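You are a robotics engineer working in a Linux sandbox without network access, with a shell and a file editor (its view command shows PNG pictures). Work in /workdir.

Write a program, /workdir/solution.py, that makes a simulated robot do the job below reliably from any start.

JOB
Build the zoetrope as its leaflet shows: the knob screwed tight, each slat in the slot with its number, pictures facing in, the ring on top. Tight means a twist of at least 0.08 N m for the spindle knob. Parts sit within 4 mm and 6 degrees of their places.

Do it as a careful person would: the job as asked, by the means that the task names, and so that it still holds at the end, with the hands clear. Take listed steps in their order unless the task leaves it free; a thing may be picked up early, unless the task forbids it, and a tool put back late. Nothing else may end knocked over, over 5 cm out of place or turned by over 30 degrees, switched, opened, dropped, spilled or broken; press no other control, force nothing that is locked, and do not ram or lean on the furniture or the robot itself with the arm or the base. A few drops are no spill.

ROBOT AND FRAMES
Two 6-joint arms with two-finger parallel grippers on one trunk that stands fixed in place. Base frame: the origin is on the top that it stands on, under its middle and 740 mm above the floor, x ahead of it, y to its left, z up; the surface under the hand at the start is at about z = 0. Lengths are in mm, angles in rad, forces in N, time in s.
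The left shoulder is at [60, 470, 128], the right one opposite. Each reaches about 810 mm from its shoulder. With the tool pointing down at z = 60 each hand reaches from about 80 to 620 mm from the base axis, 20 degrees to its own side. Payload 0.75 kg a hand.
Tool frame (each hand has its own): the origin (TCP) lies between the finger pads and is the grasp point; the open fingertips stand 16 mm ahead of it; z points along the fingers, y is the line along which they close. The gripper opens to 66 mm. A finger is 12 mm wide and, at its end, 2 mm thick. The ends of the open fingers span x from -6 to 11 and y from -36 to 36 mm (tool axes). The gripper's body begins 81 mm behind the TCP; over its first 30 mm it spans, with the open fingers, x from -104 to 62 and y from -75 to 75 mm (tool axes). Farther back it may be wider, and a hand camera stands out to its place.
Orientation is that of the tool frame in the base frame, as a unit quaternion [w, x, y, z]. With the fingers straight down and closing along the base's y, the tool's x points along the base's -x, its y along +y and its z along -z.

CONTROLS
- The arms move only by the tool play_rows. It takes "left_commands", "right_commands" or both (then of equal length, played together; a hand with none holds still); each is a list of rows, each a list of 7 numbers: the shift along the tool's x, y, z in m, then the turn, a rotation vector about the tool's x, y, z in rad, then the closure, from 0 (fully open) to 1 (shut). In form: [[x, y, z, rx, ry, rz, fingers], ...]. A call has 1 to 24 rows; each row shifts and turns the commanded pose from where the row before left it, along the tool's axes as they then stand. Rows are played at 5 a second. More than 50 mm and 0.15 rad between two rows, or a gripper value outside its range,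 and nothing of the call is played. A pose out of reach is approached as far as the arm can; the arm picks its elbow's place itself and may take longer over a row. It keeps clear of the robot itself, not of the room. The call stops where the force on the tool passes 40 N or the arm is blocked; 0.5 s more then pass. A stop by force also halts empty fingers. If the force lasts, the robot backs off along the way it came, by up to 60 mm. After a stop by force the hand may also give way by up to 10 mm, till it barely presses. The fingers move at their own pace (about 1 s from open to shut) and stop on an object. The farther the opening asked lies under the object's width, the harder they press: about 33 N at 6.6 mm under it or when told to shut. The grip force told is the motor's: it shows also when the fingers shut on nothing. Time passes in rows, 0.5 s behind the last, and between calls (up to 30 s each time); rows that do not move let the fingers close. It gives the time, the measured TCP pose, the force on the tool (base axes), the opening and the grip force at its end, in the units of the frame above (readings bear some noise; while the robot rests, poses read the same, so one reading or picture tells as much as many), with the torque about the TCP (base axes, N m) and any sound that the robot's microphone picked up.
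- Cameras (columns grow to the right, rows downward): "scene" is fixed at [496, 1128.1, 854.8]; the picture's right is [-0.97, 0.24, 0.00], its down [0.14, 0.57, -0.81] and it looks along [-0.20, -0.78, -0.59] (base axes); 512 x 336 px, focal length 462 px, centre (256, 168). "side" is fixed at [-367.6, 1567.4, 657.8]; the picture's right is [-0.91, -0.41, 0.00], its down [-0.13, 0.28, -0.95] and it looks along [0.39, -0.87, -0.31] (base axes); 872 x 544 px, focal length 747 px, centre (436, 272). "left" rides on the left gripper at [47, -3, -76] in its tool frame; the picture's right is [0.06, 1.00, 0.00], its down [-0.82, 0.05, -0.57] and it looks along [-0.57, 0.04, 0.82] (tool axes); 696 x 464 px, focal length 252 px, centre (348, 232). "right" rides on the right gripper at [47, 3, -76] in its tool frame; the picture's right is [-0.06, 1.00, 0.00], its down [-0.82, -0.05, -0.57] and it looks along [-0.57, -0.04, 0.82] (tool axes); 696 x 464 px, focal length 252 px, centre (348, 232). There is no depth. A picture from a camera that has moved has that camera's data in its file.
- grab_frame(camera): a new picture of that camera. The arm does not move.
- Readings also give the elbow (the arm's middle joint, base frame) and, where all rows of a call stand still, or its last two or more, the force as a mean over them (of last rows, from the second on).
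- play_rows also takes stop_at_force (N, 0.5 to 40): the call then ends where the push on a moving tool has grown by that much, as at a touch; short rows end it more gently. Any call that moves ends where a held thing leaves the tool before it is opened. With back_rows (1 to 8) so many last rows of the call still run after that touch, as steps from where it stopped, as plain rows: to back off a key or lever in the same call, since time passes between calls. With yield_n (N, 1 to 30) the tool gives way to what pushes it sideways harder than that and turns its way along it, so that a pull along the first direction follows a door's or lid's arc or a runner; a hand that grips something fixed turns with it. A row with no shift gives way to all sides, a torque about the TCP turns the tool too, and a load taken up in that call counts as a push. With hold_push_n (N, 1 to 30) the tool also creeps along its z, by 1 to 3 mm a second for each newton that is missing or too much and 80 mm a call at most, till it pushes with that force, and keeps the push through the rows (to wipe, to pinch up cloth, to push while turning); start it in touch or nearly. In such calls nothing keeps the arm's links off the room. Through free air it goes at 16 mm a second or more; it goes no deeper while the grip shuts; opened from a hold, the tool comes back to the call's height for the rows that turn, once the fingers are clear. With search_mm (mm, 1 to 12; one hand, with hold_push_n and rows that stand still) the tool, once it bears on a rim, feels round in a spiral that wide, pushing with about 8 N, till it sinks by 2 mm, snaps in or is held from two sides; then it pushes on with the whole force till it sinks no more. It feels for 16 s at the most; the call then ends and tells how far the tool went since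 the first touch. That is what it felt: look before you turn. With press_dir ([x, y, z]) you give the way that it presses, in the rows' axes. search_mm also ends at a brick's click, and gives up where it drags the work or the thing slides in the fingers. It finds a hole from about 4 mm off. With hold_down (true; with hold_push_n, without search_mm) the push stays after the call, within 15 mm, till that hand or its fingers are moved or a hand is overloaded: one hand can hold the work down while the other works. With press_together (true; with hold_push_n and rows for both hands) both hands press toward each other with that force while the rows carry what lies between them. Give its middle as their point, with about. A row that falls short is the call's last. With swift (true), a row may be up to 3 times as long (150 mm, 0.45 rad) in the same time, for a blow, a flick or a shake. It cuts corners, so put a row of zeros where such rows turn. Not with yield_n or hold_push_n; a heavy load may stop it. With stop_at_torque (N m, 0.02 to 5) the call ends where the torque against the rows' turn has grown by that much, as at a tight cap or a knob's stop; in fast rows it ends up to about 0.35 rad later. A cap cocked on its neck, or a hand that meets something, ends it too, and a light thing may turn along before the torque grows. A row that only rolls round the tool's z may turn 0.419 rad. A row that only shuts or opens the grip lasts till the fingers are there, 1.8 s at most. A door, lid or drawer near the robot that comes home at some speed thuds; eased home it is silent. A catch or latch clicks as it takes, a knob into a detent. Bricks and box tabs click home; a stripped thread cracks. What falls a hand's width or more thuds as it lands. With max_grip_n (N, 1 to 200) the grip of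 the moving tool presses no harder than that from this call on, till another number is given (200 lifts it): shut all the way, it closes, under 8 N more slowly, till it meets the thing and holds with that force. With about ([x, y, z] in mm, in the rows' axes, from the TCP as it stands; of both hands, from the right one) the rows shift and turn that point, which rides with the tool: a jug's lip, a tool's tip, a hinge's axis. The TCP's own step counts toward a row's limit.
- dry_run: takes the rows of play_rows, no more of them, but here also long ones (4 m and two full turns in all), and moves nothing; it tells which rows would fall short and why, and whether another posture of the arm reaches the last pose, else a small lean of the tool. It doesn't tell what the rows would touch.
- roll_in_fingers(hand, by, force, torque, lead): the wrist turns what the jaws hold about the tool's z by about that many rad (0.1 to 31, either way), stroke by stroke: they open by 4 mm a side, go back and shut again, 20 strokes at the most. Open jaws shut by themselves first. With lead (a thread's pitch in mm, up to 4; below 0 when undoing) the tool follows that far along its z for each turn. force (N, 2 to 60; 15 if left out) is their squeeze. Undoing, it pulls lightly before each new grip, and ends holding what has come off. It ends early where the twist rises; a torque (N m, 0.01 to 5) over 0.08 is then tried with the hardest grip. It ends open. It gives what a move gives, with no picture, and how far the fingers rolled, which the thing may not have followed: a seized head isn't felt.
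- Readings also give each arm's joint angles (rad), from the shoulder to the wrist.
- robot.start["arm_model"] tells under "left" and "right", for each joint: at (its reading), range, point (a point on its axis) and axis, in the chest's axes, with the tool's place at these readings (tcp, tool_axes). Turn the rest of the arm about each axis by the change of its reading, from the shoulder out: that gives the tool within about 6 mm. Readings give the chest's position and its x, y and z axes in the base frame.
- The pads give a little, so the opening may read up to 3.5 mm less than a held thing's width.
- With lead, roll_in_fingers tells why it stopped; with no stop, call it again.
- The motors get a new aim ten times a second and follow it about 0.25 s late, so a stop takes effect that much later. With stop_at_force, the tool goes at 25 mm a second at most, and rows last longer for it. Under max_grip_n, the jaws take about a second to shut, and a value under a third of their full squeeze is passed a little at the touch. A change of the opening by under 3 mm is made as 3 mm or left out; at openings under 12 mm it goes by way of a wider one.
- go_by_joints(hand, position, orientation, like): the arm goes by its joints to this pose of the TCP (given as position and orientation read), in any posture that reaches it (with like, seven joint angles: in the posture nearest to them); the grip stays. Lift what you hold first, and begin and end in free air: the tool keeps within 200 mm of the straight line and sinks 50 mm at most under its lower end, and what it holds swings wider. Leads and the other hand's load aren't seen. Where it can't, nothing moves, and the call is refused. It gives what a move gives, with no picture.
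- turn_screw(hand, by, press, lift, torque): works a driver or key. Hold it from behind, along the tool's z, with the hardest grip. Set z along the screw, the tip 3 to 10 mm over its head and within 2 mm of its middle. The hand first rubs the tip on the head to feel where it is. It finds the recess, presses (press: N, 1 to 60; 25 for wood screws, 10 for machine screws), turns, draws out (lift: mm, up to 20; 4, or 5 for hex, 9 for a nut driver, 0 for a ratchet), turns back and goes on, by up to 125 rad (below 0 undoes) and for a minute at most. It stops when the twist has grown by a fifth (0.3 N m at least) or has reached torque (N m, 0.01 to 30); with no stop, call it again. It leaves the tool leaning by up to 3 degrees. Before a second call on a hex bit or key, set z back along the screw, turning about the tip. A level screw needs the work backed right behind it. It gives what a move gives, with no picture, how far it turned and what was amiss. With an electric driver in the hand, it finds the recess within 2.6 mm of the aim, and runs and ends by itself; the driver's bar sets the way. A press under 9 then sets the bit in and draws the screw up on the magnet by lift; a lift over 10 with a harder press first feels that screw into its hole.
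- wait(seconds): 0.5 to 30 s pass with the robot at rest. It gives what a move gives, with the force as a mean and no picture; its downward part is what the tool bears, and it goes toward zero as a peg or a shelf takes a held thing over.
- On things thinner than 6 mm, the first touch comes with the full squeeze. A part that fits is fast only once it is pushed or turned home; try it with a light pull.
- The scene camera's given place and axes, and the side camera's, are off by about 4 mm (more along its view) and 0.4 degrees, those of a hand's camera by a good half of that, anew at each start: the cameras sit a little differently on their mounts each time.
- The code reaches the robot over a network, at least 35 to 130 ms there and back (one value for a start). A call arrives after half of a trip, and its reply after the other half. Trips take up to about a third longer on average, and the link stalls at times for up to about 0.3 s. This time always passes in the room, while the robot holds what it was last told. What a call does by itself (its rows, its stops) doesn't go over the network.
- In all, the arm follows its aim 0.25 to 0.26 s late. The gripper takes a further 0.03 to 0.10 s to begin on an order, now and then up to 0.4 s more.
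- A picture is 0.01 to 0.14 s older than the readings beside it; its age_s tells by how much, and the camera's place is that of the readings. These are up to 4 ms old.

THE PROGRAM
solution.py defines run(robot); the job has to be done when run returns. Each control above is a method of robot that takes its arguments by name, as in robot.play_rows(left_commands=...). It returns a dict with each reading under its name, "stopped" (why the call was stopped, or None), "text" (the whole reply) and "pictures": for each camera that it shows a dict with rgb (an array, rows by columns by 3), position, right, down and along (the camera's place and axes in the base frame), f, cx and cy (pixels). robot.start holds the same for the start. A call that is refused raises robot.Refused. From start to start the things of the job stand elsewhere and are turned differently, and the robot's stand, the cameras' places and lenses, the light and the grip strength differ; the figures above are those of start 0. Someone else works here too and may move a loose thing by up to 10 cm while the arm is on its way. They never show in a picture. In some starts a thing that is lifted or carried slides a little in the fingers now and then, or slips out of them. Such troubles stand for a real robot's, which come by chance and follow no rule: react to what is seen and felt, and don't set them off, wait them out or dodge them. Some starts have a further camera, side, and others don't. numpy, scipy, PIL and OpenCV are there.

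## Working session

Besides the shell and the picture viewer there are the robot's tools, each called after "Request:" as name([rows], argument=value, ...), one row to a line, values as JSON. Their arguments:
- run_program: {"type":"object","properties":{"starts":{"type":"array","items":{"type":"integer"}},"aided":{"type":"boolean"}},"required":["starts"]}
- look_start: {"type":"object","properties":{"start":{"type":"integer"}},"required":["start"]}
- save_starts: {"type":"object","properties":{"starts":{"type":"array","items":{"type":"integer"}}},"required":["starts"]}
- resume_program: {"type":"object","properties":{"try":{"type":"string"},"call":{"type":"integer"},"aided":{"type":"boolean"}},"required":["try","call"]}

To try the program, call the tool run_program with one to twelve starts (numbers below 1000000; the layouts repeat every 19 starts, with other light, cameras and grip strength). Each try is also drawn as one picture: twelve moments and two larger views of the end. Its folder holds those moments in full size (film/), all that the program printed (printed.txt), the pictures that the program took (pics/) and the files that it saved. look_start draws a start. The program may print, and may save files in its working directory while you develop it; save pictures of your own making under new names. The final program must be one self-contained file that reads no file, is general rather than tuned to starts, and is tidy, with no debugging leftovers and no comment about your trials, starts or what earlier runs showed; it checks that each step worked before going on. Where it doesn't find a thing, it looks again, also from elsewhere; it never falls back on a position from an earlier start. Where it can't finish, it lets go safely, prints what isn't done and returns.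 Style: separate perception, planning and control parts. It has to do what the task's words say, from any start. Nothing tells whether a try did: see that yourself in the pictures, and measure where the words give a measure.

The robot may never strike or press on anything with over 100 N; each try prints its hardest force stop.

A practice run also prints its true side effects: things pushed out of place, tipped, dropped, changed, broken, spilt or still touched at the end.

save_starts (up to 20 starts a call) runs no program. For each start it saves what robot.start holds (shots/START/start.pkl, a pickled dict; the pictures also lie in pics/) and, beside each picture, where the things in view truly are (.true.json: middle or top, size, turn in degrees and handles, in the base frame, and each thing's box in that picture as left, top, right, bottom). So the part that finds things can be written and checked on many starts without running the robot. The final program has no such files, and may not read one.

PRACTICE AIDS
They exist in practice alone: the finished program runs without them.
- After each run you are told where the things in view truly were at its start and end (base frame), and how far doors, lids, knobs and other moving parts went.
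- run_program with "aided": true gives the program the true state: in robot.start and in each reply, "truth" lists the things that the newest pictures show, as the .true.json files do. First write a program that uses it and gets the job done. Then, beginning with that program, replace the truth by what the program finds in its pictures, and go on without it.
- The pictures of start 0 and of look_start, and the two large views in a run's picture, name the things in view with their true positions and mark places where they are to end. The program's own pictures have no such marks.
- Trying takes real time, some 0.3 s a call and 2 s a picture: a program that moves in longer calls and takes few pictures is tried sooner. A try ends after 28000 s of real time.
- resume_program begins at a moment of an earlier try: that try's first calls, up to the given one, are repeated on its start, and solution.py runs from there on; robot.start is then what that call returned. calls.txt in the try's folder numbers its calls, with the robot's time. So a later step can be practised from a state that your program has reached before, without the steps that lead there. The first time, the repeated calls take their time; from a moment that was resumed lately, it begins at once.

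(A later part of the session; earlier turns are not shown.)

```bash
cd /workdir; cat src/10_geometry.py src/50_plan.py src/45_scene.py
```

```text
"""Builds the zoetrope: bearing, disc, spacer and knob on the spindle, twelve slats, then the ring.

Lengths are in mm and angles in rad. A pose is a 4 x 4 matrix in the base frame. A twist is a
turn about a pose's own origin (three numbers, base axes) followed by a shift (three numbers).
"""
import contextlib
import copy
import functools
import itertools
import math
from collections import namedtuple

import cv2
import numpy as np
from scipy.optimize import linear_sum_assignment
from scipy.sparse.csgraph import dijkstra
from scipy.spatial import ConvexHull, cKDTree
from scipy.spatial.transform import Rotation

# ======================================================================================
# Geometry
# ======================================================================================

DEG = math.pi / 180
X, Y, Z = np.eye(3)
SIDES = ("left", "right")


class Trouble(Exception):
    """A step that did not work."""


def turn(vector):
    """Rotation matrix of a rotation vector."""
    return cv2.Rodrigues(np.array(vector, float))[0]


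def turn_of(matrix):
    """Rotation vector of a rotation matrix."""
    return Rotation.from_matrix(matrix).as_rotvec()


def unit(vector):
    vector = np.asarray(vector, float)
    return vector / np.maximum(np.linalg.norm(vector, axis=-1, keepdims=True), 1e-12)


def length(vector):
    return float(np.linalg.norm(vector))


def wrapped(angle, period=2 * math.pi):
    return (angle + period / 2) % period - period / 2


def heading(vector):
    return math.atan2(vector[1], vector[0])


def toward(angle):
    return np.array([math.cos(angle), math.sin(angle), 0.0])


def pose(position=(0, 0, 0), axes=None):
    result = np.eye(4)
    result[:3, 3] = position
    if axes is not None:
        result[:3, :3] = axes
    return result


def inverse(frame):
    return pose(-frame[:3, :3].T @ frame[:3, 3], frame[:3, :3].T)


def carry(frame, points):
    """Points given in a frame, expressed in the frame's parent."""
    return np.asarray(points, float) @ frame[:3, :3].T + frame[:3, 3]


def shifted(frame, shift):
    return pose(frame[:3, 3] + shift, frame[:3, :3])


def twisted(frame, twist):
    return pose(frame[:3, 3] + twist[3:], turn(twist[:3]) @ frame[:3, :3])


def twist_between(first, second):
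    return np.r_[turn_of(second[:3, :3] @ first[:3, :3].T), second[:3, 3] - first[:3, 3]]


def turned_about(point, vector):
    """The motion that turns everything about a point."""
    axes = turn(vector)
    return pose(point - axes @ point, axes)


def turn_onto(first, second):
    """The least rotation that takes one direction onto another."""
    axis = np.cross(first, second)
    return turn(unit(axis) * math.atan2(length(axis), float(np.dot(first, second))))


def tilt_of(frame):
    return math.acos(min(1.0, max(-1.0, frame[2, 2])))


def cross_matrix(v):
    return np.array([[0, -v[2], v[1]], [v[2], 0, -v[0]], [-v[1], v[0], 0]])


def tool_axes(yaw, lean=0.0, bank=0.0):
    """Fingers down with the camera looking toward the heading yaw; lean swings the fingers that way."""
    return turn(yaw * Z) @ turn(-lean * Y) @ turn(bank * X) @ np.diag([-1.0, 1.0, -1.0])


def spread(turns, shifts):
    """Covariance of a twist from its standard deviations."""
    return np.diag(np.r_[np.broadcast_to(turns, 3), np.broadcast_to(shifts, 3)] ** 2)


def spread_in(frame, turns, shifts, point):
    """Covariance of a twist at a point, from standard deviations about a frame's origin and along its axes."""
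    move = np.block([[np.eye(3), np.zeros((3, 3))], [cross_matrix(frame[:3, 3] - point), np.eye(3)]])
    move = move @ np.kron(np.eye(2), frame[:3, :3])
    return move @ spread(turns, shifts) @ move.T


class Chain:
    """An arm's six joints, taken from the robot's own model, and the errors that it may have."""

    USED = [0, 1, 3, 4, 5, 6]
    # Joint zeros, sag under gravity, tilts of the axes, shifts of the links, the camera's mount.
    ERRORS = np.r_[np.array([0.8, 0.8, 0.8, 2, 2, 2]) * DEG, np.full(6, 0.25 * DEG), np.full(18, 0.25 * DEG),
                   np.full(3, 2.0), np.full(15, 0.8), np.full(3, 0.25 * DEG), np.full(3, 2.5)]
    MOUNT = slice(48, 54)

    def __init__(self, model, chest):
        at = np.array(model["at"])[self.USED]
        self.limits = np.array(model["range"])[self.USED]
        self.points = carry(chest, np.array(model["point"])[self.USED])
        self.axes = unit(np.array(model["axis"])[self.USED]) @ chest[:3, :3].T
        self.home = chest @ pose(model["tcp"], Rotation.from_matrix(np.array(model["tool_axes"]).T).as_matrix())
        self.home, self.points, self.axes, _ = self.walk(-at)
        self.shoulder = self.points[1]
        upper = self.points[2] - self.shoulder
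        self.upper, self.kink = length(upper), math.atan2(upper[0], upper[2])
        self.fore = length(self.points[4] - self.points[2])
        self.hand = length(self.home[:3, 3] - self.points[4])

    def walk(self, joints, errors=None):
        """The tool's pose, and each joint's point, axis and link rotation."""
        frame, points, axes, links = np.eye(4), [], [], []
        for j in range(6):
            links.append(frame[:3, :3])
            if errors is not None:
                slip = turned_about(self.points[j], errors[12 + 3 * j:15 + 3 * j])
                frame = frame @ shifted(slip, errors[30 + 3 * j:33 + 3 * j])
            points.append(carry(frame, self.points[j]))
            axes.append(frame[:3, :3] @ self.axes[j])
            frame = frame @ turned_about(self.points[j], self.axes[j] * joints[j])
        return frame @ self.home, np.array(points), np.array(axes), links

    def forward(self, joints):
        return self.walk(joints)[0]

    def jacobian(self, joints, point):
        """Twist at a point per unit of each joint."""
        _, points, axes, _ = self.walk(joints)
        return np.r_[axes.T, np.cross(axes, point - points).T]

    def levers(self, joints):
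        """The tool's ideal pose, and roughly how hard gravity pulls at each joint."""
        ideal, points, axes, _ = self.walk(joints)
        arms = points - ideal[:3, 3]
        return ideal, (arms[:, 0] * axes[:, 1] - arms[:, 1] * axes[:, 0]) / np.array([500, 500, 500, 200, 200, 200])

    def distortion(self, joints, errors):
        """The motion from the tool's read pose to its true one."""
        ideal, lever = self.levers(joints)
        return self.walk(joints + errors[:6] + errors[6:12] * lever, errors)[0] @ inverse(ideal)

    def distortion_slopes(self, joints, errors):
        """The twist of that motion, at the origin, per unit of each error."""
        lever = self.levers(joints)[1]
        _, points, axes, links = self.walk(joints + errors[:6] + errors[6:12] * lever, errors)
        screws = np.r_[axes.T, np.cross(points, axes).T]
        tilts = [np.r_[link, cross_matrix(point) @ link] for link, point in zip(links, points)]
        shifts = [np.r_[np.zeros((3, 3)), link] for link in links]
        return np.hstack([screws, screws * lever] + tilts + shifts + [np.zeros((6, 6))])

    def elbow_y(self, joints):
        """Where the upper arm ends, across the table."""
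        return self.shoulder[1] + self.upper * math.sin(joints[1]) * math.sin(joints[0]) * np.sign(self.axes[0, 2])

    def solve(self, tool, margin=0.0):
        """Joint angles for a pose with the elbow up, or None where a joint is within margin of its end."""
        wrist = tool[:3, 3] - self.hand * tool[:3, 2] - self.shoulder
        cosine = (wrist @ wrist - self.upper ** 2 - self.fore ** 2) / (2 * self.upper * self.fore)
        if abs(cosine) > 1 or math.acos(cosine) < 2 * margin:
            return None
        bend, yaw = math.acos(cosine), heading(wrist)
        lift = math.atan2(math.hypot(*wrist[:2]), wrist[2]) - self.kink
        lift -= math.atan2(self.fore * math.sin(bend), self.upper + self.fore * cosine)
        rest = (turn(yaw * Z) @ turn((lift + bend + self.kink) * Y)).T @ tool[:3, :3] @ self.home[:3, :3].T
        joints = np.array([yaw, lift, bend + self.kink, math.atan2(rest[1, 2], rest[0, 2]),
                           math.acos(min(1.0, rest[2, 2])), math.atan2(rest[2, 1], -rest[2, 0])])
        joints[[0, 3, 5]] *= np.sign(self.axes[[0, 3, 5], 2])
        if (joints < self.limits[:, 0] + margin).any() or (joints > self.limits[:, 1] - margin).any():
            return None
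        return joints


# ======================================================================================
# Planning: room to move
# ======================================================================================

SIDE_WALL = -602.0      # the y beyond which the wall on the right may stand
ELBOW_LIMIT = SIDE_WALL + 57.0
FIXTURES = [drum(50, 0, 100), drum(25, 100, 500)]       # the robot's mast
ARM_BASE = [drum(108, 0, 8), drum(68, 0, 170)]
HANGING_CLOTH = [drum(0.85 * CLOTH_RADIUS, -CLOTH_HANG, 0)]
BOARD = box((BOARD_NEAR, BOARD_FAR), (-BOARD_HALF, BOARD_HALF), (0, RACK_BAR))
RACK = box((-10, 10), (-BOARD_HALF, BOARD_HALF), (BOARD_TOP, RACK_BAR))
BOARD_EDGES = np.r_[box(np.arange(BOARD_NEAR, BOARD_FAR, 5), (-BOARD_HALF, BOARD_HALF), [BOARD_TOP]),
                    box((BOARD_NEAR, BOARD_FAR), np.arange(-BOARD_HALF, BOARD_HALF + 1, 5), [BOARD_TOP])]


def surface(hulls, spacing):
    """Points spread over the faces of convex bodies."""
    points = []
    for corners in hulls:
        for a, b, c in corners[ConvexHull(corners).simplices]:
            count = 1 + int(max(length(b - a), length(c - a), length(c - b)) / spacing)
            points += [a + ((b - a) * i + (c - a) * j) / count for i in range(count + 1) for j in range(count + 1 - i)]
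    points = np.array(points)
    return points[np.unique(np.round(points / spacing), axis=0, return_index=True)[1]]


@functools.lru_cache(None)
def surface_of(name):
    special = {"mast": FIXTURES, "arm base": ARM_BASE, "rack": [RACK], "hand": hand_hulls(FULL_GAP)}
    return surface(special.get(name) or bodies(name), 14 if name in ("leaflet", "mast", "arm base", "hand") else 5)


def hand_hulls(gap):
    """The two fingers, the gripper's body and the wrist."""
    finger = np.concatenate([box(xs, (gap / 2, gap / 2 + thickness), [z]) for xs, thickness, z in (
        ((-1, 9), 2, FINGER_TIP), ((-8, 13), 11, -4), ((-29, 30), 29, -50), ((-29, 30), 30, -80))])
    body = np.r_[box((-106, 62), (-28, 28), (-79, -150)), box((-24, 24), (-75, 75), (-76, -115))]
    return [finger, finger * (1, -1, 1), body, box((-45, 45), (-45, 45), (-150, -245))]


class Room:
    """Tells how near a hand, with what it holds, comes to the things round it."""

    def __init__(self, scene, cloud, hulls, hanging=None):
        self.scene, self.cloud, self.corners = scene, cloud.astype(np.float32), np.concatenate(hulls)
        self.hanging = hanging and Room(scene, cloud, hanging)
        self.planes = [np.unique(np.round(ConvexHull(hull).equations, 4), axis=0).astype(np.float32) for hull in hulls]
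        self.extent = self.corners.min(0) - 60, self.corners.max(0) + 60

    def side_gap(self, tool):
        local = (self.cloud - tool[:3, 3].astype(np.float32)) @ tool[:3, :3].astype(np.float32)
        local = local[((local > self.extent[0]) & (local < self.extent[1])).all(1)].T
        xs, ys, _ = carry(tool, self.corners).T
        to_wall = min(60.0, ys.min() - SIDE_WALL, self.scene.far_wall - xs.max())
        return min(float((planes[:, :3] @ local + planes[:, 3:]).max(0).min(initial=to_wall)) for planes in self.planes)

    def floor_gap(self, tool, skirt=2.0):
        corners = carry(tool, self.corners)
        return float((corners[:, 2] - self.scene.floor(corners, skirt)).min())

    def gap(self, tool):
        below = self.hanging.gap(pose(tool[:3, 3])) if self.hanging else math.inf
        return min(self.side_gap(tool), self.floor_gap(tool) - 8, below)


class Planner:
    """Chooses poses for the hands, and ways between them."""

    MARGINS = (22.0, 13.0, 6.0)

    def __init__(self, scene, arms):
        self.scene, self.arms = scene, arms

    def cloud(self, but=()):
        """Points on everything that stands on the table."""
        frames = [*self.scene.things(but).items(), ("mast", pose()), *(("rack", b) for b in self.scene.boards.values())]
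        frames += [("arm base", pose(arm.chain.shoulder * (1, 1, 0))) for arm in self.arms]
        return np.concatenate([carry(frame, surface_of(name)) for name, frame in frames])

    def room(self, arm, gap=None, but=(), other_hand=True):
        clouds = [self.cloud([*but, *(each.load for each in self.arms)])]
        hulls = hand_hulls(arm.gap if gap is None else gap)
        for other in self.arms:
            if other is not arm and other_hand:
                clouds.append(carry(other.tool, surface_of("hand")))
                if other.load:
                    clouds.append(carry(other.tool @ other.in_hand, surface_of(other.load)))
        if arm.load == "cloth":
            return Room(self.scene, np.concatenate(clouds), hulls, HANGING_CLOTH)
        if arm.load:
            hulls.append(carry(arm.in_hand, np.concatenate(bodies(arm.load))))
        return Room(self.scene, np.concatenate(clouds), hulls)

    def effort(self, arm, tool):
        """How awkward a pose is for an arm; infinite where it is out of reach."""
        joints = arm.calibration.joints_for(arm.side, tool, 0.07)
        if joints is None or joints[4] < 0.25 or arm.chain.elbow_y(joints) < ELBOW_LIMIT:
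            return math.inf
        bend = joints[2] - arm.chain.kink
        cost = 4 * max(0, 1.15 - bend) ** 2 + 2 * max(0, bend - 2.4) ** 2 + 0.12 * joints[5] ** 2 + 0.3 * joints[3] ** 2
        cramped = joints[2] > 2.65 or length((carry(tool, -100 * Z) - arm.chain.shoulder)[:2]) < 180
        return cost + 10 * cramped + 3 * sum(np.abs(joints - shunned).max() < 0.2 for shunned in arm.shunned)

    def best_pose(self, arm, options, room, enough=10.0):
        """Of (cost, pose, stand-off) options, the cheapest with room, as (cost, pose); or (inf, None)."""
        best = math.inf, None
        for cost, tool, off in sorted(options, key=lambda option: option[0]):
            if cost >= best[0]:
                break
            if room.floor_gap(tool) < 0.5:
                continue
            cost += max(self.effort(arm, end) for end in (tool, shifted(tool, off)))
            if cost < best[0]:
                gap = min(room.side_gap(shifted(tool, off * share)) for share in (0, 0.3, 0.6, 1))
                cost += 6 * max(0, 1 - gap / enough) ** 2 + sum(room.floor_gap(tool, skirt) < 0 for skirt in (5, 8, 12))
                if gap > 0.15 * enough and cost < best[0]:
                    best = cost, tool
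        return best

    def viewpoint(self, arm, point, distance, swing=0.0, lean=10 * DEG, row=105):
        """A pose from which the hand's camera has a point in its open upper part, or None."""
        ray = CAMERA[arm.side][:3, :3] @ unit([0, (row - 232) / 252, 1])
        facing, options = heading(point - arm.chain.shoulder) + swing, []
        for yaw, tip, far in itertools.product(np.arange(-180, 180, 20) * DEG, np.arange(-30, 50, 15) * DEG, (1, 1.3)):
            axes = tool_axes(facing + yaw, lean + tip)
            tool = pose(point - axes @ (CAMERA[arm.side][:3, 3] + far * distance * ray), axes)
            options.append((yaw ** 2 + 3 * tip ** 2 + 3 * (far - 1), tool, 0 * Z))
        return self.best_pose(arm, options, self.room(arm), 40)[1]

    def route(self, arm, goal):
        """Joint angles through which the arm reaches the goal's with as much room to spare as can be had."""
        room = self.room(arm)
        for margin in self.MARGINS:
            corners = self.route_with(arm, goal, room, margin)
            if corners:
                return corners
        raise Trouble(f"the {arm.side} hand has no free way")

    def route_with(self, arm, goal, room, margin):
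        """The shortest way that keeps a margin from things, except near ends that are nearer to them; or None."""
        def true_tool(joints):
            return arm.calibration.true_tool(arm.side, joints, arm.chain.forward(joints))

        def apart(first, second):
            twist = twist_between(first, second)
            return length(twist[3:]) + 130 * length(twist[:3])

        def spare(joints):
            tool = true_tool(joints)
            needed = min(margin, *(gap - 3 + margin / 110 * apart(end, tool) for end, gap in ends))
            return min(room.gap(tool) - needed, arm.chain.elbow_y(joints) - ELBOW_LIMIT + 12)

        def is_open(first, second):
            span, share = 600 * np.abs(second - first)[:3].sum() + 250 * np.abs(second - first)[3:].sum() + 1, 0.0
            while share < 1:
                extra = spare(first + share * (second - first))
                if extra < 0:
                    return False
                share += (10 + extra) / span
            return True

        ends = [(tool, room.gap(tool)) for tool in (arm.tool, true_tool(goal))]
        if is_open(arm.joints, goal):
            return [goal]
        nodes = [arm.joints, goal] + [via for via in self.vias(arm, goal) if spare(via) > 0]
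        places = np.array([arm.chain.forward(node)[:3, 3] for node in nodes]) * (1, 1, 1.6)
        costs = np.linalg.norm(places[:, None] - places, axis=2) + 30
        costs += 40 * np.linalg.norm(np.array(nodes)[:, None] - nodes, axis=2)
        checked = set()
        while True:
            before, path = dijkstra(costs, indices=0, return_predecessors=True)[1], [1]
            if before[1] < 0:
                return None
            while path[0]:
                path.insert(0, before[path[0]])
            for leg in set(zip(path, path[1:])) - checked:
                checked.add(leg)
                if not is_open(nodes[leg[0]], nodes[leg[1]]):
                    costs[leg] = 0
                    break
            else:
                return [nodes[index] for index in path[1:]]

    def vias(self, arm, goal):
        """Joint angles of poses along the way, raised and drawn in."""
        for share in (0, 0.25, 0.5, 0.75, 1):
            tool = arm.chain.forward(arm.joints + share * (goal - arm.joints))
            out = (tool[:3, 3] - arm.chain.shoulder) * (1, 1, 0)
            for rise, radius in itertools.product((0, 35, 80, 150), (length(out), length(out) - 60, 390, 290)):
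                joints = arm.chain.solve(shifted(tool, rise * Z + unit(out) * radius - out), 0.05)
                if joints is not None and (rise or radius != length(out)):
                    yield joints


# ======================================================================================
# Perception: what is known of the table
# ======================================================================================

class Scene:
    """Where each thing is, and how far the zoetrope is built. Slats go by their numbers."""

    def __init__(self, calibration):
        self.landmarks = calibration.landmarks
        self.places = {}            # things that lie or stand loose
        self.hints = {}             # where a thing that is not yet found may be
        self.boards = {}
        self.cloths = []            # the middles of crumpled cloths, under which a small part may lie
        self.mounted = ["foot"]     # in the order of building

    @property
    def base(self):
        """The landmark that tells where the spindle is."""
        return "disc" if "disc" in self.mounted else "foot"

    @property
    def axis(self):
        return self.landmarks[self.base][:3, 3] * (1, 1, 0)

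    def seat(self, name):
        """Where a part belongs."""
        if name in NUMBERS:
            return self.landmarks["disc"] @ slot_frame(name) @ pose(-SLOT_DEPTH * Z)
        return pose(self.axis + SEATS[name] * Z)

    def frame(self, name):
        """Where a thing is, or None."""
        if name in self.mounted and name != self.base:
            return self.seat(name)
        return self.landmarks.get(name, self.places.get(name))

    def forget(self, name):
        """Drops a loose thing's place, keeping it as a hint."""
        frame = self.landmarks.pop(name, self.places.pop(name, None))
        if frame is not None:
            self.hints[name] = [frame[:3, 3]]

    def turn_disc(self, angle):
        """Notes that the disc has turned, and with it whatever stands on it."""
        motion = turned_about(self.axis, angle * Z)
        for frames in (self.places, self.landmarks):
            frames.update({name: motion @ frame for name, frame in frames.items()
                           if name != "foot" and length((frame[:3, 3] - self.axis)[:2]) < DISC_RADIUS})

    def things(self, but=()):
        frames = {name: self.frame(name) for name in [*self.mounted, *self.landmarks, *self.places] if name not in but}
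        return {name: frame for name, frame in frames.items() if frame is not None}

    def hulls(self, but=()):
        return [carry(frame, body) for name, frame in self.things(but).items() for body in bodies(name)]

    @property
    def far_wall(self):
        """The x beyond which the wall behind the leaflet may stand."""
        return self.places["leaflet"][0, 3] + LEAFLET_DEPTH if "leaflet" in self.places else math.inf

    def floor(self, points, skirt=0.0):
        """The height of the table or board under some points; skirt widens the boards."""
        height = np.zeros(np.shape(points)[:-1])
        for board in self.boards.values():
            x, y, _ = np.moveaxis(carry(inverse(board), points), -1, 0)
            over = (x > BOARD_NEAR - skirt) & (x < BOARD_FAR + skirt) & (np.abs(y) < BOARD_HALF + skirt)
            height = np.maximum(height, BOARD_TOP * over)
        return height

    def shape(self, name):
        """The outline that a thing shows as the building stands."""
        if name in TUBES:
            return lambda eye: tube_outline(eye, TUBES[name])
        if name == "foot" and "bearing" in self.mounted:
            return lambda eye: joined([foot_base_outline(eye), spindle_outline(eye, SEATS["disc"])])
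        if name == "disc":
            slots = [number for number in NUMBERS if number not in self.mounted]
            return lambda eye: disc_outline(eye, slots, name not in self.mounted)
        return {"foot": foot_outline, "ring": ring_outline}.get(name, lambda eye: slat_outline(eye, 14))
```

```bash
cd /workdir; cat src/20_edges.py src/25_shapes.py src/40_filter.py
```

```text
# ======================================================================================
# Perception: pictures, and fitting a part's outline to their edges
# ======================================================================================

CAMERA = {"left": pose((47.05, -3, -76), turn((-0.4905, -0.4618, 1.4590))),
          "right": pose((47.05, 3, -76), turn((-0.4688, -0.4971, 1.5748)))}

# Colour weights whose sum rises across an edge, from the inside of a thing to its outside.
ANY_STEP = np.zeros(3)
OUT_OF_DARK = np.full(3, 1 / 3)
OUT_OF_GREEN = np.array([1.0, -0.5, 0.0])
OUT_OF_RED = np.array([-0.25, 0.7, 0.0])
OUT_OF_BRASS = np.array([0.0, -0.25, 0.8])
OUT_OF_WOOD = np.array([-0.7, 0.0, 0.5])
OUT_OF_WHITE = np.array([0.0, -0.2, -0.6])

# For hue (degrees), saturation and value: where a colour begins, is full, is still full and ends.
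ALL_HUES = (-62, -61, 301, 302)
TINTS = {"green": ((70, 90, 165, 185), (0.12, 0.24, 2, 3), (0.05, 0.12, 0.5, 0.65)),
         "red": ((-25, -12, 15, 23), (0.35, 0.5, 2, 3), (0.1, 0.2, 2, 3)),
         "brass": ((30, 37, 58, 70), (0.45, 0.65, 2, 3), (0.15, 0.3, 2, 3)),
         "wood": ((15, 25, 68, 85), (0.1, 0.2, 0.6, 0.7), (0.3, 0.45, 2, 3)),
         "white": (ALL_HUES, (-2, -1, 0.14, 0.26), (0.3, 1.0, 2, 3)),
         "dark": (ALL_HUES, (-2, -1, 2, 3), (-2, -1, 0.15, 0.6))}

Outline = namedtuple("Outline", "points tangents outward contrast weight")
Fit = namedtuple("Fit", "pose information gradient share count")


def edge(points, tangents, outward, contrast, weight=1.0, keep=slice(None)):
    count = len(points)
    parts = [np.broadcast_to(part, (count, 3)) for part in (points, tangents, outward, contrast)]
    return Outline(*(part[keep] for part in parts + [np.full(count, weight)]))


def line_edge(first, second, outward, contrast, count, weight=1.0, inset=0.12):
    first, second = np.asarray(first, float), np.asarray(second, float)
    points = first + np.linspace(inset, 1 - inset, count)[:, None] * (second - first)
    return edge(points, unit(second - first), outward, contrast, weight)


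def rim(count):
    angles = np.arange(count) * 2 * math.pi / count
    return np.c_[np.cos(angles), np.sin(angles), np.zeros(count)]


def circle_edge(radius, height, contrast, count, weight=1.0, eye=None, half=0):
    """A circle round the z axis; half is 1 for the part whose wall faces the eye and -1 for the rest."""
    radial = rim(count)
    keep = half * (radial @ eye - radius) > 0.08 * length(eye[:2]) if half else slice(None)
    return edge(radial * radius + height * Z, np.cross(Z, radial), radial, contrast, weight, keep)


def flank_edges(radius, low, high, contrast, count, eye, weight=1.0):
    """The two lines along which a cylinder's wall turns away from the eye."""
    if length(eye[:2]) < 2 * radius:
        return []
    swing = math.acos(radius / length(eye[:2]))
    radials = [toward(heading(eye) + sign * swing) for sign in (1, -1)]
    return [line_edge(radius * r + low * Z, radius * r + high * Z, r, contrast, count, weight) for r in radials]


def joined(edges):
    return Outline(*(np.concatenate(parts) for parts in zip(*edges)))


def placed(outline, frame):
    axes = frame[:3, :3].T
    return outline._replace(points=carry(frame, outline.points), tangents=outline.tangents @ axes,
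                            outward=outline.outward @ axes)


class View:
    """One picture with its camera's pose, and a mask of what is known to be hidden in it."""

    def __init__(self, picture, camera):
        self.rgb = picture["rgb"].astype(np.float32)
        self.tints = {}
        self.focal = picture["f"]
        self.centre = np.array([picture["cx"], picture["cy"]]) - 0.5
        self.camera = camera
        self.hidden = np.zeros(self.rgb.shape[:2], np.uint8)

    @property
    def eye(self):
        return self.camera[:3, 3]

    def project(self, points):
        local = (np.asarray(points, float) - self.eye) @ self.camera[:3, :3]
        return local[..., :2] / np.maximum(local[..., 2:], 1.0) * self.focal + self.centre

    def rays(self, pixels):
        flat = (np.asarray(pixels, float) - self.centre) / self.focal
        return np.concatenate([flat, np.ones(flat.shape[:-1] + (1,))], -1) @ self.camera[:3, :3].T

    def at_height(self, pixels, height):
        rays = self.rays(pixels)
        return self.eye + rays * (height - self.eye[2]) / np.minimum(rays[..., 2:], -1e-3)

    def sample(self, pixels, image=None):
        pixels = np.asarray(pixels, np.float32)
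        return cv2.remap(self.rgb if image is None else image, pixels[..., 0], pixels[..., 1], cv2.INTER_CUBIC,
                         borderMode=cv2.BORDER_REPLICATE)

    def shows(self, pixels, border=4):
        rows, columns = self.hidden.shape
        inside = ((pixels > border) & (pixels < (columns - 1 - border, rows - 1 - border))).all(-1)
        spots = np.clip(np.round(pixels), 0, (columns - 1, rows - 1)).astype(int)
        return inside & (self.hidden[spots[..., 1], spots[..., 0]] == 0)

    def without(self, hulls, border=2):
        """The same view with the pictures of some convex bodies marked as hidden."""
        view = copy.copy(self)
        view.hidden = self.hidden.copy()
        for corners in hulls:
            if ((corners - self.eye) @ self.camera[:3, 2]).max() > 5:
                hull = cv2.convexHull(np.round(np.clip(self.project(corners), -8000, 8000)).astype(np.int32))
                cv2.fillConvexPoly(view.hidden, hull, 1)
                cv2.polylines(view.hidden, [hull], True, 1, 2 * border)
        return view

    def tint(self, name):
        """How much each pixel is of this colour, from 0 to 1."""
        if name not in self.tints:
            hsv = cv2.cvtColor(cv2.GaussianBlur(self.rgb, (0, 0), 0.7) / 255, cv2.COLOR_RGB2HSV)
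            hsv[..., 0] = (hsv[..., 0] + 60) % 360 - 60
            self.tints[name] = np.prod([np.interp(hsv[..., i], knees, (0, 1, 1, 0))
                                        for i, knees in enumerate(TINTS[name])], 0).astype(np.float32)
        return self.tints[name]

    def steps(self, pixels, normals, contrast, reach):
        """How far along its normal the best edge lies from each pixel, and how strong it is."""
        offsets = np.arange(-reach - 1.0, reach + 1.01, 0.5)
        profile = self.sample(pixels[:, None] + offsets[None, :, None] * normals[:, None])
        change, offsets = profile[:, 2:] - profile[:, :-2], offsets[1:-1]
        strength = np.where(contrast.any(1)[:, None], np.einsum("nsc,nc->ns", change, contrast),
                            np.linalg.norm(change, axis=2) / 2)
        before, peak, after = strength[:, :-2], strength[:, 1:-1], strength[:, 2:]
        nearness = np.exp(-0.5 * (offsets[1:-1] / reach) ** 2)
        score = np.where((peak >= before) & (peak >= after), peak, 0)
        best = np.arange(len(pixels)), (score * nearness).argmax(1)
        bend = np.minimum(before[best] - 2 * peak[best] + after[best], -1e-6)
        return offsets[1:-1][best[1]] + np.clip(0.25 * (before[best] - after[best]) / bend, -0.5, 0.5), score[best]


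def edge_terms(view, outline, origin, reach, floor=5.0):
    """For a placed outline: each visible point's gap to the picture's edge, its slope by a twist, its weight."""
    outline = Outline(*(part[view.shows(view.project(outline.points))] for part in outline))
    if not len(outline.points):
        return np.zeros(0), np.zeros((0, 6)), np.zeros(0)
    pixels = view.project(outline.points)
    along = unit(view.project(outline.points + 0.1 * outline.tangents) - pixels)
    normals = np.c_[-along[:, 1], along[:, 0]]
    normals *= np.where(((view.project(outline.points + 0.1 * outline.outward) - pixels) * normals).sum(1) < 0,
                        -1, 1)[:, None]
    gaps, strength = view.steps(pixels, normals, outline.contrast, reach)
    by_shift = np.stack([((view.project(outline.points + 0.01 * axis) - pixels) * normals).sum(1) * 100
                         for axis in (X, Y, Z)], 1)
    slopes = np.c_[np.cross(outline.points - origin, by_shift), by_shift]
    return gaps, slopes, outline.weight * np.clip(strength / floor - 1, 0, 1)


def fit_outline(views, shape, start, covariance, reaches=(3, 2, 1.5, 1.5), guess=None):
    """The pose near start at which shape(eye) lies best on the edges in the views."""
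    prior, current = np.linalg.inv(covariance), start if guess is None else guess
    for reach in reaches:
        terms = [edge_terms(view, placed(shape(carry(inverse(current), view.eye)), current), current[:3, 3], reach)
                 for view in views]
        gaps, slopes, weights = (np.concatenate(parts) for parts in zip(*terms))
        away, step = twist_between(start, current), np.zeros(6)
        for scale in (reach, reach / 2, reach / 3, reach / 4):
            robust = weights / (1 + ((gaps - slopes @ step) / scale) ** 2) ** 2 / max(0.45, reach / 5) ** 2
            information = slopes.T @ (slopes * robust[:, None])
            step = np.linalg.solve(information + prior, slopes.T @ (robust * gaps) - prior @ away)
        current = twisted(current, step)
    misfit = gaps - slopes @ step
    good = int(((np.abs(misfit) < 0.8) & (weights > 0)).sum())
    return Fit(current, information, slopes.T @ (robust * misfit), good / max(len(gaps), 1), good)


def best_fit(views, shape, start, covariance, guesses, reaches=(3, 2, 1.5, 1.5)):
    """The fit that explains the most edge, of those begun at these guesses; nearness to start breaks ties."""
    def merit(fit):
        away = twist_between(start, fit.pose)
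        return fit.share * fit.count ** 0.25 - 0.004 * away @ np.linalg.solve(covariance, away)

    return max((fit_outline(views, shape, start, covariance, reaches, guess) for guess in guesses), key=merit)


def fit_points(view, points, pixels, start, covariance):
    """The pose near start at which a thing's points show at these pixels."""
    prior, current = np.linalg.inv(covariance), start
    for scale in (100, 30, 10, 3, 2, 2):
        world = carry(current, points)
        seen = view.project(world)
        by_shift = np.stack([(view.project(world + 0.01 * axis) - seen) * 100 for axis in (X, Y, Z)], 2)
        slopes = np.concatenate([np.cross((world - current[:3, 3])[:, None], by_shift), by_shift], 2).reshape(-1, 6)
        weights = np.repeat(1 / (1 + ((pixels - seen) ** 2).sum(1) / scale ** 2), 2)
        pull = slopes.T @ (weights * (pixels - seen).ravel()) - prior @ twist_between(start, current)
        current = twisted(current, np.linalg.solve(slopes.T @ (slopes * weights[:, None]) + prior, pull))
    return current


def blobs(mask, least, most=10 ** 6):
    """The pixels (column, row) of each connected patch of a mask."""
    count, labels, stats, _ = cv2.connectedComponentsWithStats(mask.astype(np.uint8))
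    for label in range(1, count):
        left, top, width, height, area = stats[label]
        if least <= area <= most:
            yield np.argwhere(labels[top:top + height, left:left + width] == label)[:, ::-1] + (left, top)


# ======================================================================================
# Perception: the parts and their outlines, each in its own frame (z up its axis from its underside)
# ======================================================================================

FOOT_RADIUS, FOOT_RIM, COLLAR_RADIUS, COLLAR_TOP = 61.6, 9.7, 12.4, 36.0
SPINDLE_RADIUS, SPINDLE_TOP = 3.87, 95.0
DISC_RADIUS, RIM_INNER, RIM_TOP, HUB_RADIUS, HUB_TOP, BORE = 78.0, 60.15, 16.0, 11.85, 26.0, 4.3
SLOT_RADIUS, SLOT_LENGTH, SLOT_WIDTH = 68.15, 30.8, 3.5
SLAT_THICKNESS, SLAT_WIDTH, SLAT_HEIGHT, SLOT_DEPTH = 3.0, 30.0, 85.0, 11.5
RING_RADIUS, RING_INNER, RING_HEIGHT = 77.8, 60.9, 16.0
RACK_PITCH, RACK_BAR, BOARD_TOP = 54.0, 21.0, 9.0
BOARD_NEAR, BOARD_FAR, BOARD_HALF = -255.0, 25.0, 165.0     # from the middle of its row of slats
LEAFLET_HALF, LEAFLET_LEAN, LEAFLET_DEPTH, LEAFLET_HEIGHT = 210.0, 134.0, 193.0, 265.0
CLOTH_RADIUS, CLOTH_HEIGHT, CLOTH_HANG = 85.0, 55.0, 170.0      # crumpled; and how far it hangs from a pinch
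FINGER_TIP, PAD_MIDDLE, FULL_GAP = 16.0, 3.5, 66.0
NUMBERS = range(1, 13)
SEATS = {"foot": 0.0, "bearing": COLLAR_TOP, "disc": 48.0, "spacer": 74.0, "knob": 86.0, "ring": 125.0}
RACK_PLACES = [pose((0, (i - 2.5) * RACK_PITCH, BOARD_TOP)) for i in range(6)]

Tube = namedtuple("Tube", "radius height bore tint contrast")
TUBES = {"bearing": Tube(13.0, 12.0, BORE, "brass", OUT_OF_BRASS),
         "spacer": Tube(9.5, 12.0, BORE, "white", OUT_OF_WHITE),
         "knob": Tube(13.1, 15.8, 0.0, "red", OUT_OF_RED)}


def finger_outline(gap):
    edges = []
    for mirror in (np.array([1, 1, 1]), np.array([1, -1, 1])):
        for first, second, outward, count in (((12.9, 10.8, -4), (9, 1.6, 16), (1, 0.3, 0.3), 12),
                                              ((9, 0, 16), (-0.96, 0, 16), (0, -1, 0.3), 8),
                                              ((-0.96, 0, 16), (-7.87, 1.8, -4), (-0.3, -1, 0), 12)):
            ends = [(np.array(end) + Y * gap / 2) * mirror for end in (first, second)]
            edges.append(line_edge(*ends, np.array(outward) * mirror, OUT_OF_DARK, count, inset=0.15))
    return joined(edges)


def finger_hulls(gap):
    """Two convex bodies for each finger that together cover its picture."""
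    tip = [(9, 0, 16), (9, 1.6, 16), (-1, 0, 16), (-20, 4, -40), (20, 4, -40), (20, 27, -40), (-20, 27, -40)]
    root = [(24, 2, -42), (24, 30, -42), (-20, 2, -42), (20, 2, -66), (20, 30, -66), (-20, 2, -66)]
    return [(np.array(body) + Y * gap / 2) * (1, sign, 1) for sign in (1, -1) for body in (tip, root)]


def foot_base_outline(eye):
    return joined([circle_edge(FOOT_RADIUS, 0, OUT_OF_GREEN, 120, 0.5, eye, 1),
                   circle_edge(FOOT_RADIUS, FOOT_RIM, OUT_OF_GREEN, 120, 1.0, eye, -1)])


def spindle_outline(eye, bare_from):
    return joined(flank_edges(SPINDLE_RADIUS, bare_from + 3, SPINDLE_TOP - 8, ANY_STEP, 14, eye, 0.5)
                  + [circle_edge(SPINDLE_RADIUS - 1, SPINDLE_TOP, ANY_STEP, 12, 0.2, eye, -1)])


def foot_outline(eye):
    return joined([foot_base_outline(eye), spindle_outline(eye, COLLAR_TOP),
                   circle_edge(COLLAR_RADIUS, COLLAR_TOP, ANY_STEP, 32, 0.7, eye, 1)])


def slot_frame(number):
    """A slot's mouth in the disc's frame (slot 12 lies along x): x outward, z up."""
    angle = -number * math.pi / 6
    return pose(SLOT_RADIUS * toward(angle) + RIM_TOP * Z, turn(angle * Z))


def slot_outline(number):
    half_x, half_y = X * SLOT_WIDTH / 2, Y * SLOT_LENGTH / 2
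    edges = [line_edge(s * half_x - half_y, s * half_x + half_y, s * X, OUT_OF_DARK, 6) for s in (1, -1)]
    edges += [line_edge(s * half_y - half_x, s * half_y + half_x, s * Y, OUT_OF_DARK, 2, inset=0.4) for s in (1, -1)]
    return placed(joined(edges), slot_frame(number))


SLOT_OUTLINES = {number: slot_outline(number) for number in NUMBERS}


def disc_outline(eye, slots=NUMBERS, bare_hub=True):
    edges = [SLOT_OUTLINES[number] for number in slots]
    edges += [circle_edge(DISC_RADIUS, RIM_TOP, ANY_STEP, 144, 0.25),
              circle_edge(RIM_INNER, RIM_TOP, ANY_STEP, 120, 0.2)]
    if bare_hub:
        edges += [circle_edge(BORE, HUB_TOP, OUT_OF_DARK, 16), circle_edge(HUB_RADIUS, HUB_TOP, ANY_STEP, 24, 0.5)]
    else:
        edges.append(circle_edge(DISC_RADIUS, 0, ANY_STEP, 144, 0.2, eye, 1))
    return joined(edges)


def tube_outline(eye, tube):
    """A short cylinder seen from anywhere, with a bore unless that is 0."""
    radius, height, bore, _, contrast = tube
    radial = rim(48)
    wall = (radial @ eye - radius) / length(eye)
    edges = flank_edges(radius, 0, height, contrast, 5, eye)
    for level, normal in ((0, -Z), (height, Z)):
        face = (eye - level * Z) @ normal > 0
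        circle = (radial * radius + level * Z, np.cross(Z, radial))
        if face:
            edges.append(edge(*circle, radial, contrast, 1.0, wall < -0.03))
            edges.append(edge(*circle, radial, ANY_STEP, 0.5, wall > 0.15))
            if bore:
                edges.append(circle_edge(bore, level, OUT_OF_DARK, 16))
        else:
            edges.append(edge(*circle, normal, contrast, 0.5, wall > 0.1))
    return joined(edges)


def ring_outline(eye):
    return joined([circle_edge(RING_RADIUS, RING_HEIGHT, OUT_OF_RED, 144, 1.0, eye, -1),
                   circle_edge(RING_RADIUS, 0, OUT_OF_RED, 144, 0.3, eye, 1),
                   circle_edge(RING_INNER, RING_HEIGHT, ANY_STEP, 120, 0.5)])


def slat_outline(eye, low=0.0, high=SLAT_HEIGHT):
    """The silhouette of a slat between two heights; its picture faces along -x."""
    half = np.array([SLAT_THICKNESS, SLAT_WIDTH, SLAT_HEIGHT]) / 2
    eye, edges = eye - half[2] * Z, []
    for along, (first, second) in enumerate(((1, 2), (0, 2), (0, 1))):
        for one, other in itertools.product((-1, 1), repeat=2):
            if (one * eye[first] > half[first]) != (other * eye[second] > half[second]):
                outward = one * np.eye(3)[first] + other * np.eye(3)[second]
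                middle, reach = outward * half + half[2] * Z, np.eye(3)[along] * half
                edges.append(line_edge(middle - reach, middle + reach, outward, OUT_OF_DARK, (3, 10, 24)[along],
                                       inset=(0.3, 0.08, 0.02)[along]))
    outline = joined(edges)
    between = np.abs(outline.points[:, 2] - (low + high) / 2) < (high - low) / 2 + 0.01
    return Outline(*(part[between] for part in outline))


def rack_outline(eye):
    return joined([placed(slat_outline(eye - place[:3, 3], RACK_BAR - BOARD_TOP + 2), place) for place in RACK_PLACES])


def drum(radius, low, high, count=16):
    return np.r_[rim(count) * radius + low * Z, rim(count) * radius + high * Z]


def box(xs, ys, zs):
    return np.array(list(itertools.product(xs, ys, zs)), float)


def bodies(name):
    """The corners of convex bodies that together make up a thing; a number stands for that slat."""
    if name in TUBES:
        return [drum(TUBES[name].radius, 0, TUBES[name].height)]
    if name == "foot":
        return [drum(FOOT_RADIUS, 0, FOOT_RIM + 2), drum(COLLAR_RADIUS, 0, COLLAR_TOP, 8),
                drum(SPINDLE_RADIUS, 0, SPINDLE_TOP, 6)]
    if name == "disc":
        return [drum(DISC_RADIUS, 0, RIM_TOP, 24), drum(HUB_RADIUS, 0, HUB_TOP, 8)]
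    if name == "ring":
        wall = box((RING_INNER, RING_RADIUS + 1), (-13, 13), (0, RING_HEIGHT))
        return [wall @ turn(step * 20 * DEG * Z) for step in range(18)]
    if name == "cloth":
        return [drum(CLOTH_RADIUS, 0, CLOTH_HEIGHT)]
    if name == "leaflet":
        return [np.array([(x, y, z) for y in (-LEAFLET_HALF, LEAFLET_HALF)
                          for x, z in ((0, 0), (LEAFLET_LEAN, LEAFLET_HEIGHT), (LEAFLET_DEPTH, 0))])]
    return [box((-SLAT_THICKNESS / 2, SLAT_THICKNESS / 2), (-SLAT_WIDTH / 2, SLAT_WIDTH / 2), (0, SLAT_HEIGHT))]


def middle_of(name, frame):
    return carry(frame, np.concatenate(bodies(name)).mean(0))


def board_outline(eye):
    """The near edge and the sides of a board's top."""
    corners = [(x, y, BOARD_TOP) for x, y in ((0, -BOARD_HALF), (BOARD_NEAR, -BOARD_HALF),
                                              (BOARD_NEAR, BOARD_HALF), (0, BOARD_HALF))]
    return joined([line_edge(first, second, outward, OUT_OF_WOOD, 40, 0.3, 0.02)
                   for first, second, outward in zip(corners, corners[1:], (-Y, -X, Y))])


# ======================================================================================
# Perception: calibrating the arms against the things that their cameras see
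# ======================================================================================

class Calibration:
    """A Kalman filter over both arms' errors and the poses of the landmarks (the foot and the disc)."""

    PICTURE_NOISE = spread(0.06 * DEG, 0.15)

    def __init__(self, chains):
        self.chains = chains
        size = len(Chain.ERRORS)
        self.block = {"left": slice(0, size), "right": slice(size, 2 * size),
                      "foot": slice(2 * size, 2 * size + 6), "disc": slice(2 * size + 6, 2 * size + 12)}
        self.errors = {side: np.zeros(size) for side in SIDES}
        self.landmarks, self.misfit = {}, 0.0
        self.covariance = np.diag(np.r_[Chain.ERRORS, Chain.ERRORS, np.ones(12)] ** 2)

    def mount(self, side):
        """The camera's pose in its tool's frame."""
        return twisted(CAMERA[side], self.errors[side][Chain.MOUNT])

    def true_tool(self, side, joints, read):
        return self.chains[side].distortion(joints, self.errors[side]) @ read

    def joints_for(self, side, tool, margin=0.0):
        """The joint readings at which the tool truly is at this pose, or None."""
        chain, read = self.chains[side], tool
        for _ in range(3):
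            joints = chain.solve(read)
            if joints is None:
                return None
            read = inverse(chain.distortion(joints, self.errors[side])) @ tool
        return chain.solve(read, margin)

    def refresh(self, view):
        """Gives a hand's view the poses that follow from the present estimate."""
        view.tool = self.true_tool(view.side, view.joints, view.read)
        view.camera = view.tool @ self.mount(view.side)
        return view

    def set_landmark(self, name, frame, covariance):
        block = self.block[name]
        self.landmarks[name] = frame
        self.covariance[block, :] = self.covariance[:, block] = 0
        self.covariance[block, block] = covariance

    def loosen(self, name, covariance):
        self.covariance[self.block[name], self.block[name]] += covariance

    def distrust(self, side):
        self.covariance[self.block[side], self.block[side]] += np.diag(Chain.ERRORS ** 2) / 4

    def sensitivity(self, view, point, name=None):
        """How the apparent pose of a thing at this point changes with the state, and the picture's own noise."""
        def moved_to_point(origin):
            return np.block([[np.eye(3), np.zeros((3, 3))], [cross_matrix(origin - point), np.eye(3)]])

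        arm = self.chains[view.side].distortion_slopes(view.joints, self.errors[view.side])
        arm = moved_to_point(np.zeros(3)) @ arm
        from_eye = moved_to_point(view.eye)
        arm[:, Chain.MOUNT] = from_eye @ np.kron(np.eye(2), view.tool[:3, :3])
        slopes = np.zeros((6, len(self.covariance)))
        slopes[:, self.block[view.side]] = -arm
        if name:
            slopes[:, self.block[name]] = np.eye(6)
        return slopes, from_eye @ self.PICTURE_NOISE @ from_eye.T

    def doubt(self, view, point, name=None):
        """Covariance of the pose at which a thing appears in a view."""
        slopes, noise = self.sensitivity(view, point, name)
        return slopes @ self.covariance @ slopes.T + noise

    def observe(self, view, name, fit):
        """Learns from a landmark's fit. False where it disagrees too much with what is known."""
        slopes, noise = self.sensitivity(view, fit.pose[:3, 3], name)
        noise = noise + 0.002 * slopes @ self.covariance @ slopes.T
        return self.update(fit, twist_between(self.landmarks[name], fit.pose), slopes, noise)

    def observe_fingers(self, side, fit):
        """Learns the mount from a fit of the fingers, made in the tool's frame."""
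        slopes = np.zeros((6, len(self.covariance)))
        slopes[:, self.block[side]][:, Chain.MOUNT] = -np.block(
            [[np.eye(3), np.zeros((3, 3))], [cross_matrix(self.mount(side)[:3, 3]), np.eye(3)]])
        return self.update(fit, twist_between(np.eye(4), fit.pose), slopes, spread(1 * DEG, 0.3))

    def update(self, fit, surprise, slopes, noise):
        values, vectors = np.linalg.eigh(fit.information)
        known = values > 1e-6
        root = (vectors[:, known] * np.sqrt(values[known])).T
        surprise = root @ surprise + vectors[:, known].T @ fit.gradient / np.sqrt(values[known])
        slopes = root @ slopes
        variance = slopes @ self.covariance @ slopes.T + root @ noise @ root.T + np.eye(len(root))
        self.misfit = float(surprise @ np.linalg.solve(variance, surprise))
        if self.misfit > 60:
            return False
        gain = np.linalg.solve(variance * max(1.0, self.misfit / 15), slopes @ self.covariance).T
        change = gain @ surprise
        self.covariance = self.covariance - gain @ slopes @ self.covariance
        self.covariance = (self.covariance + self.covariance.T) / 2
        for side in SIDES:
            self.errors[side] = self.errors[side] + change[self.block[side]]
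        for name, frame in self.landmarks.items():
            self.landmarks[name] = twisted(frame, change[self.block[name]])
        return True
```

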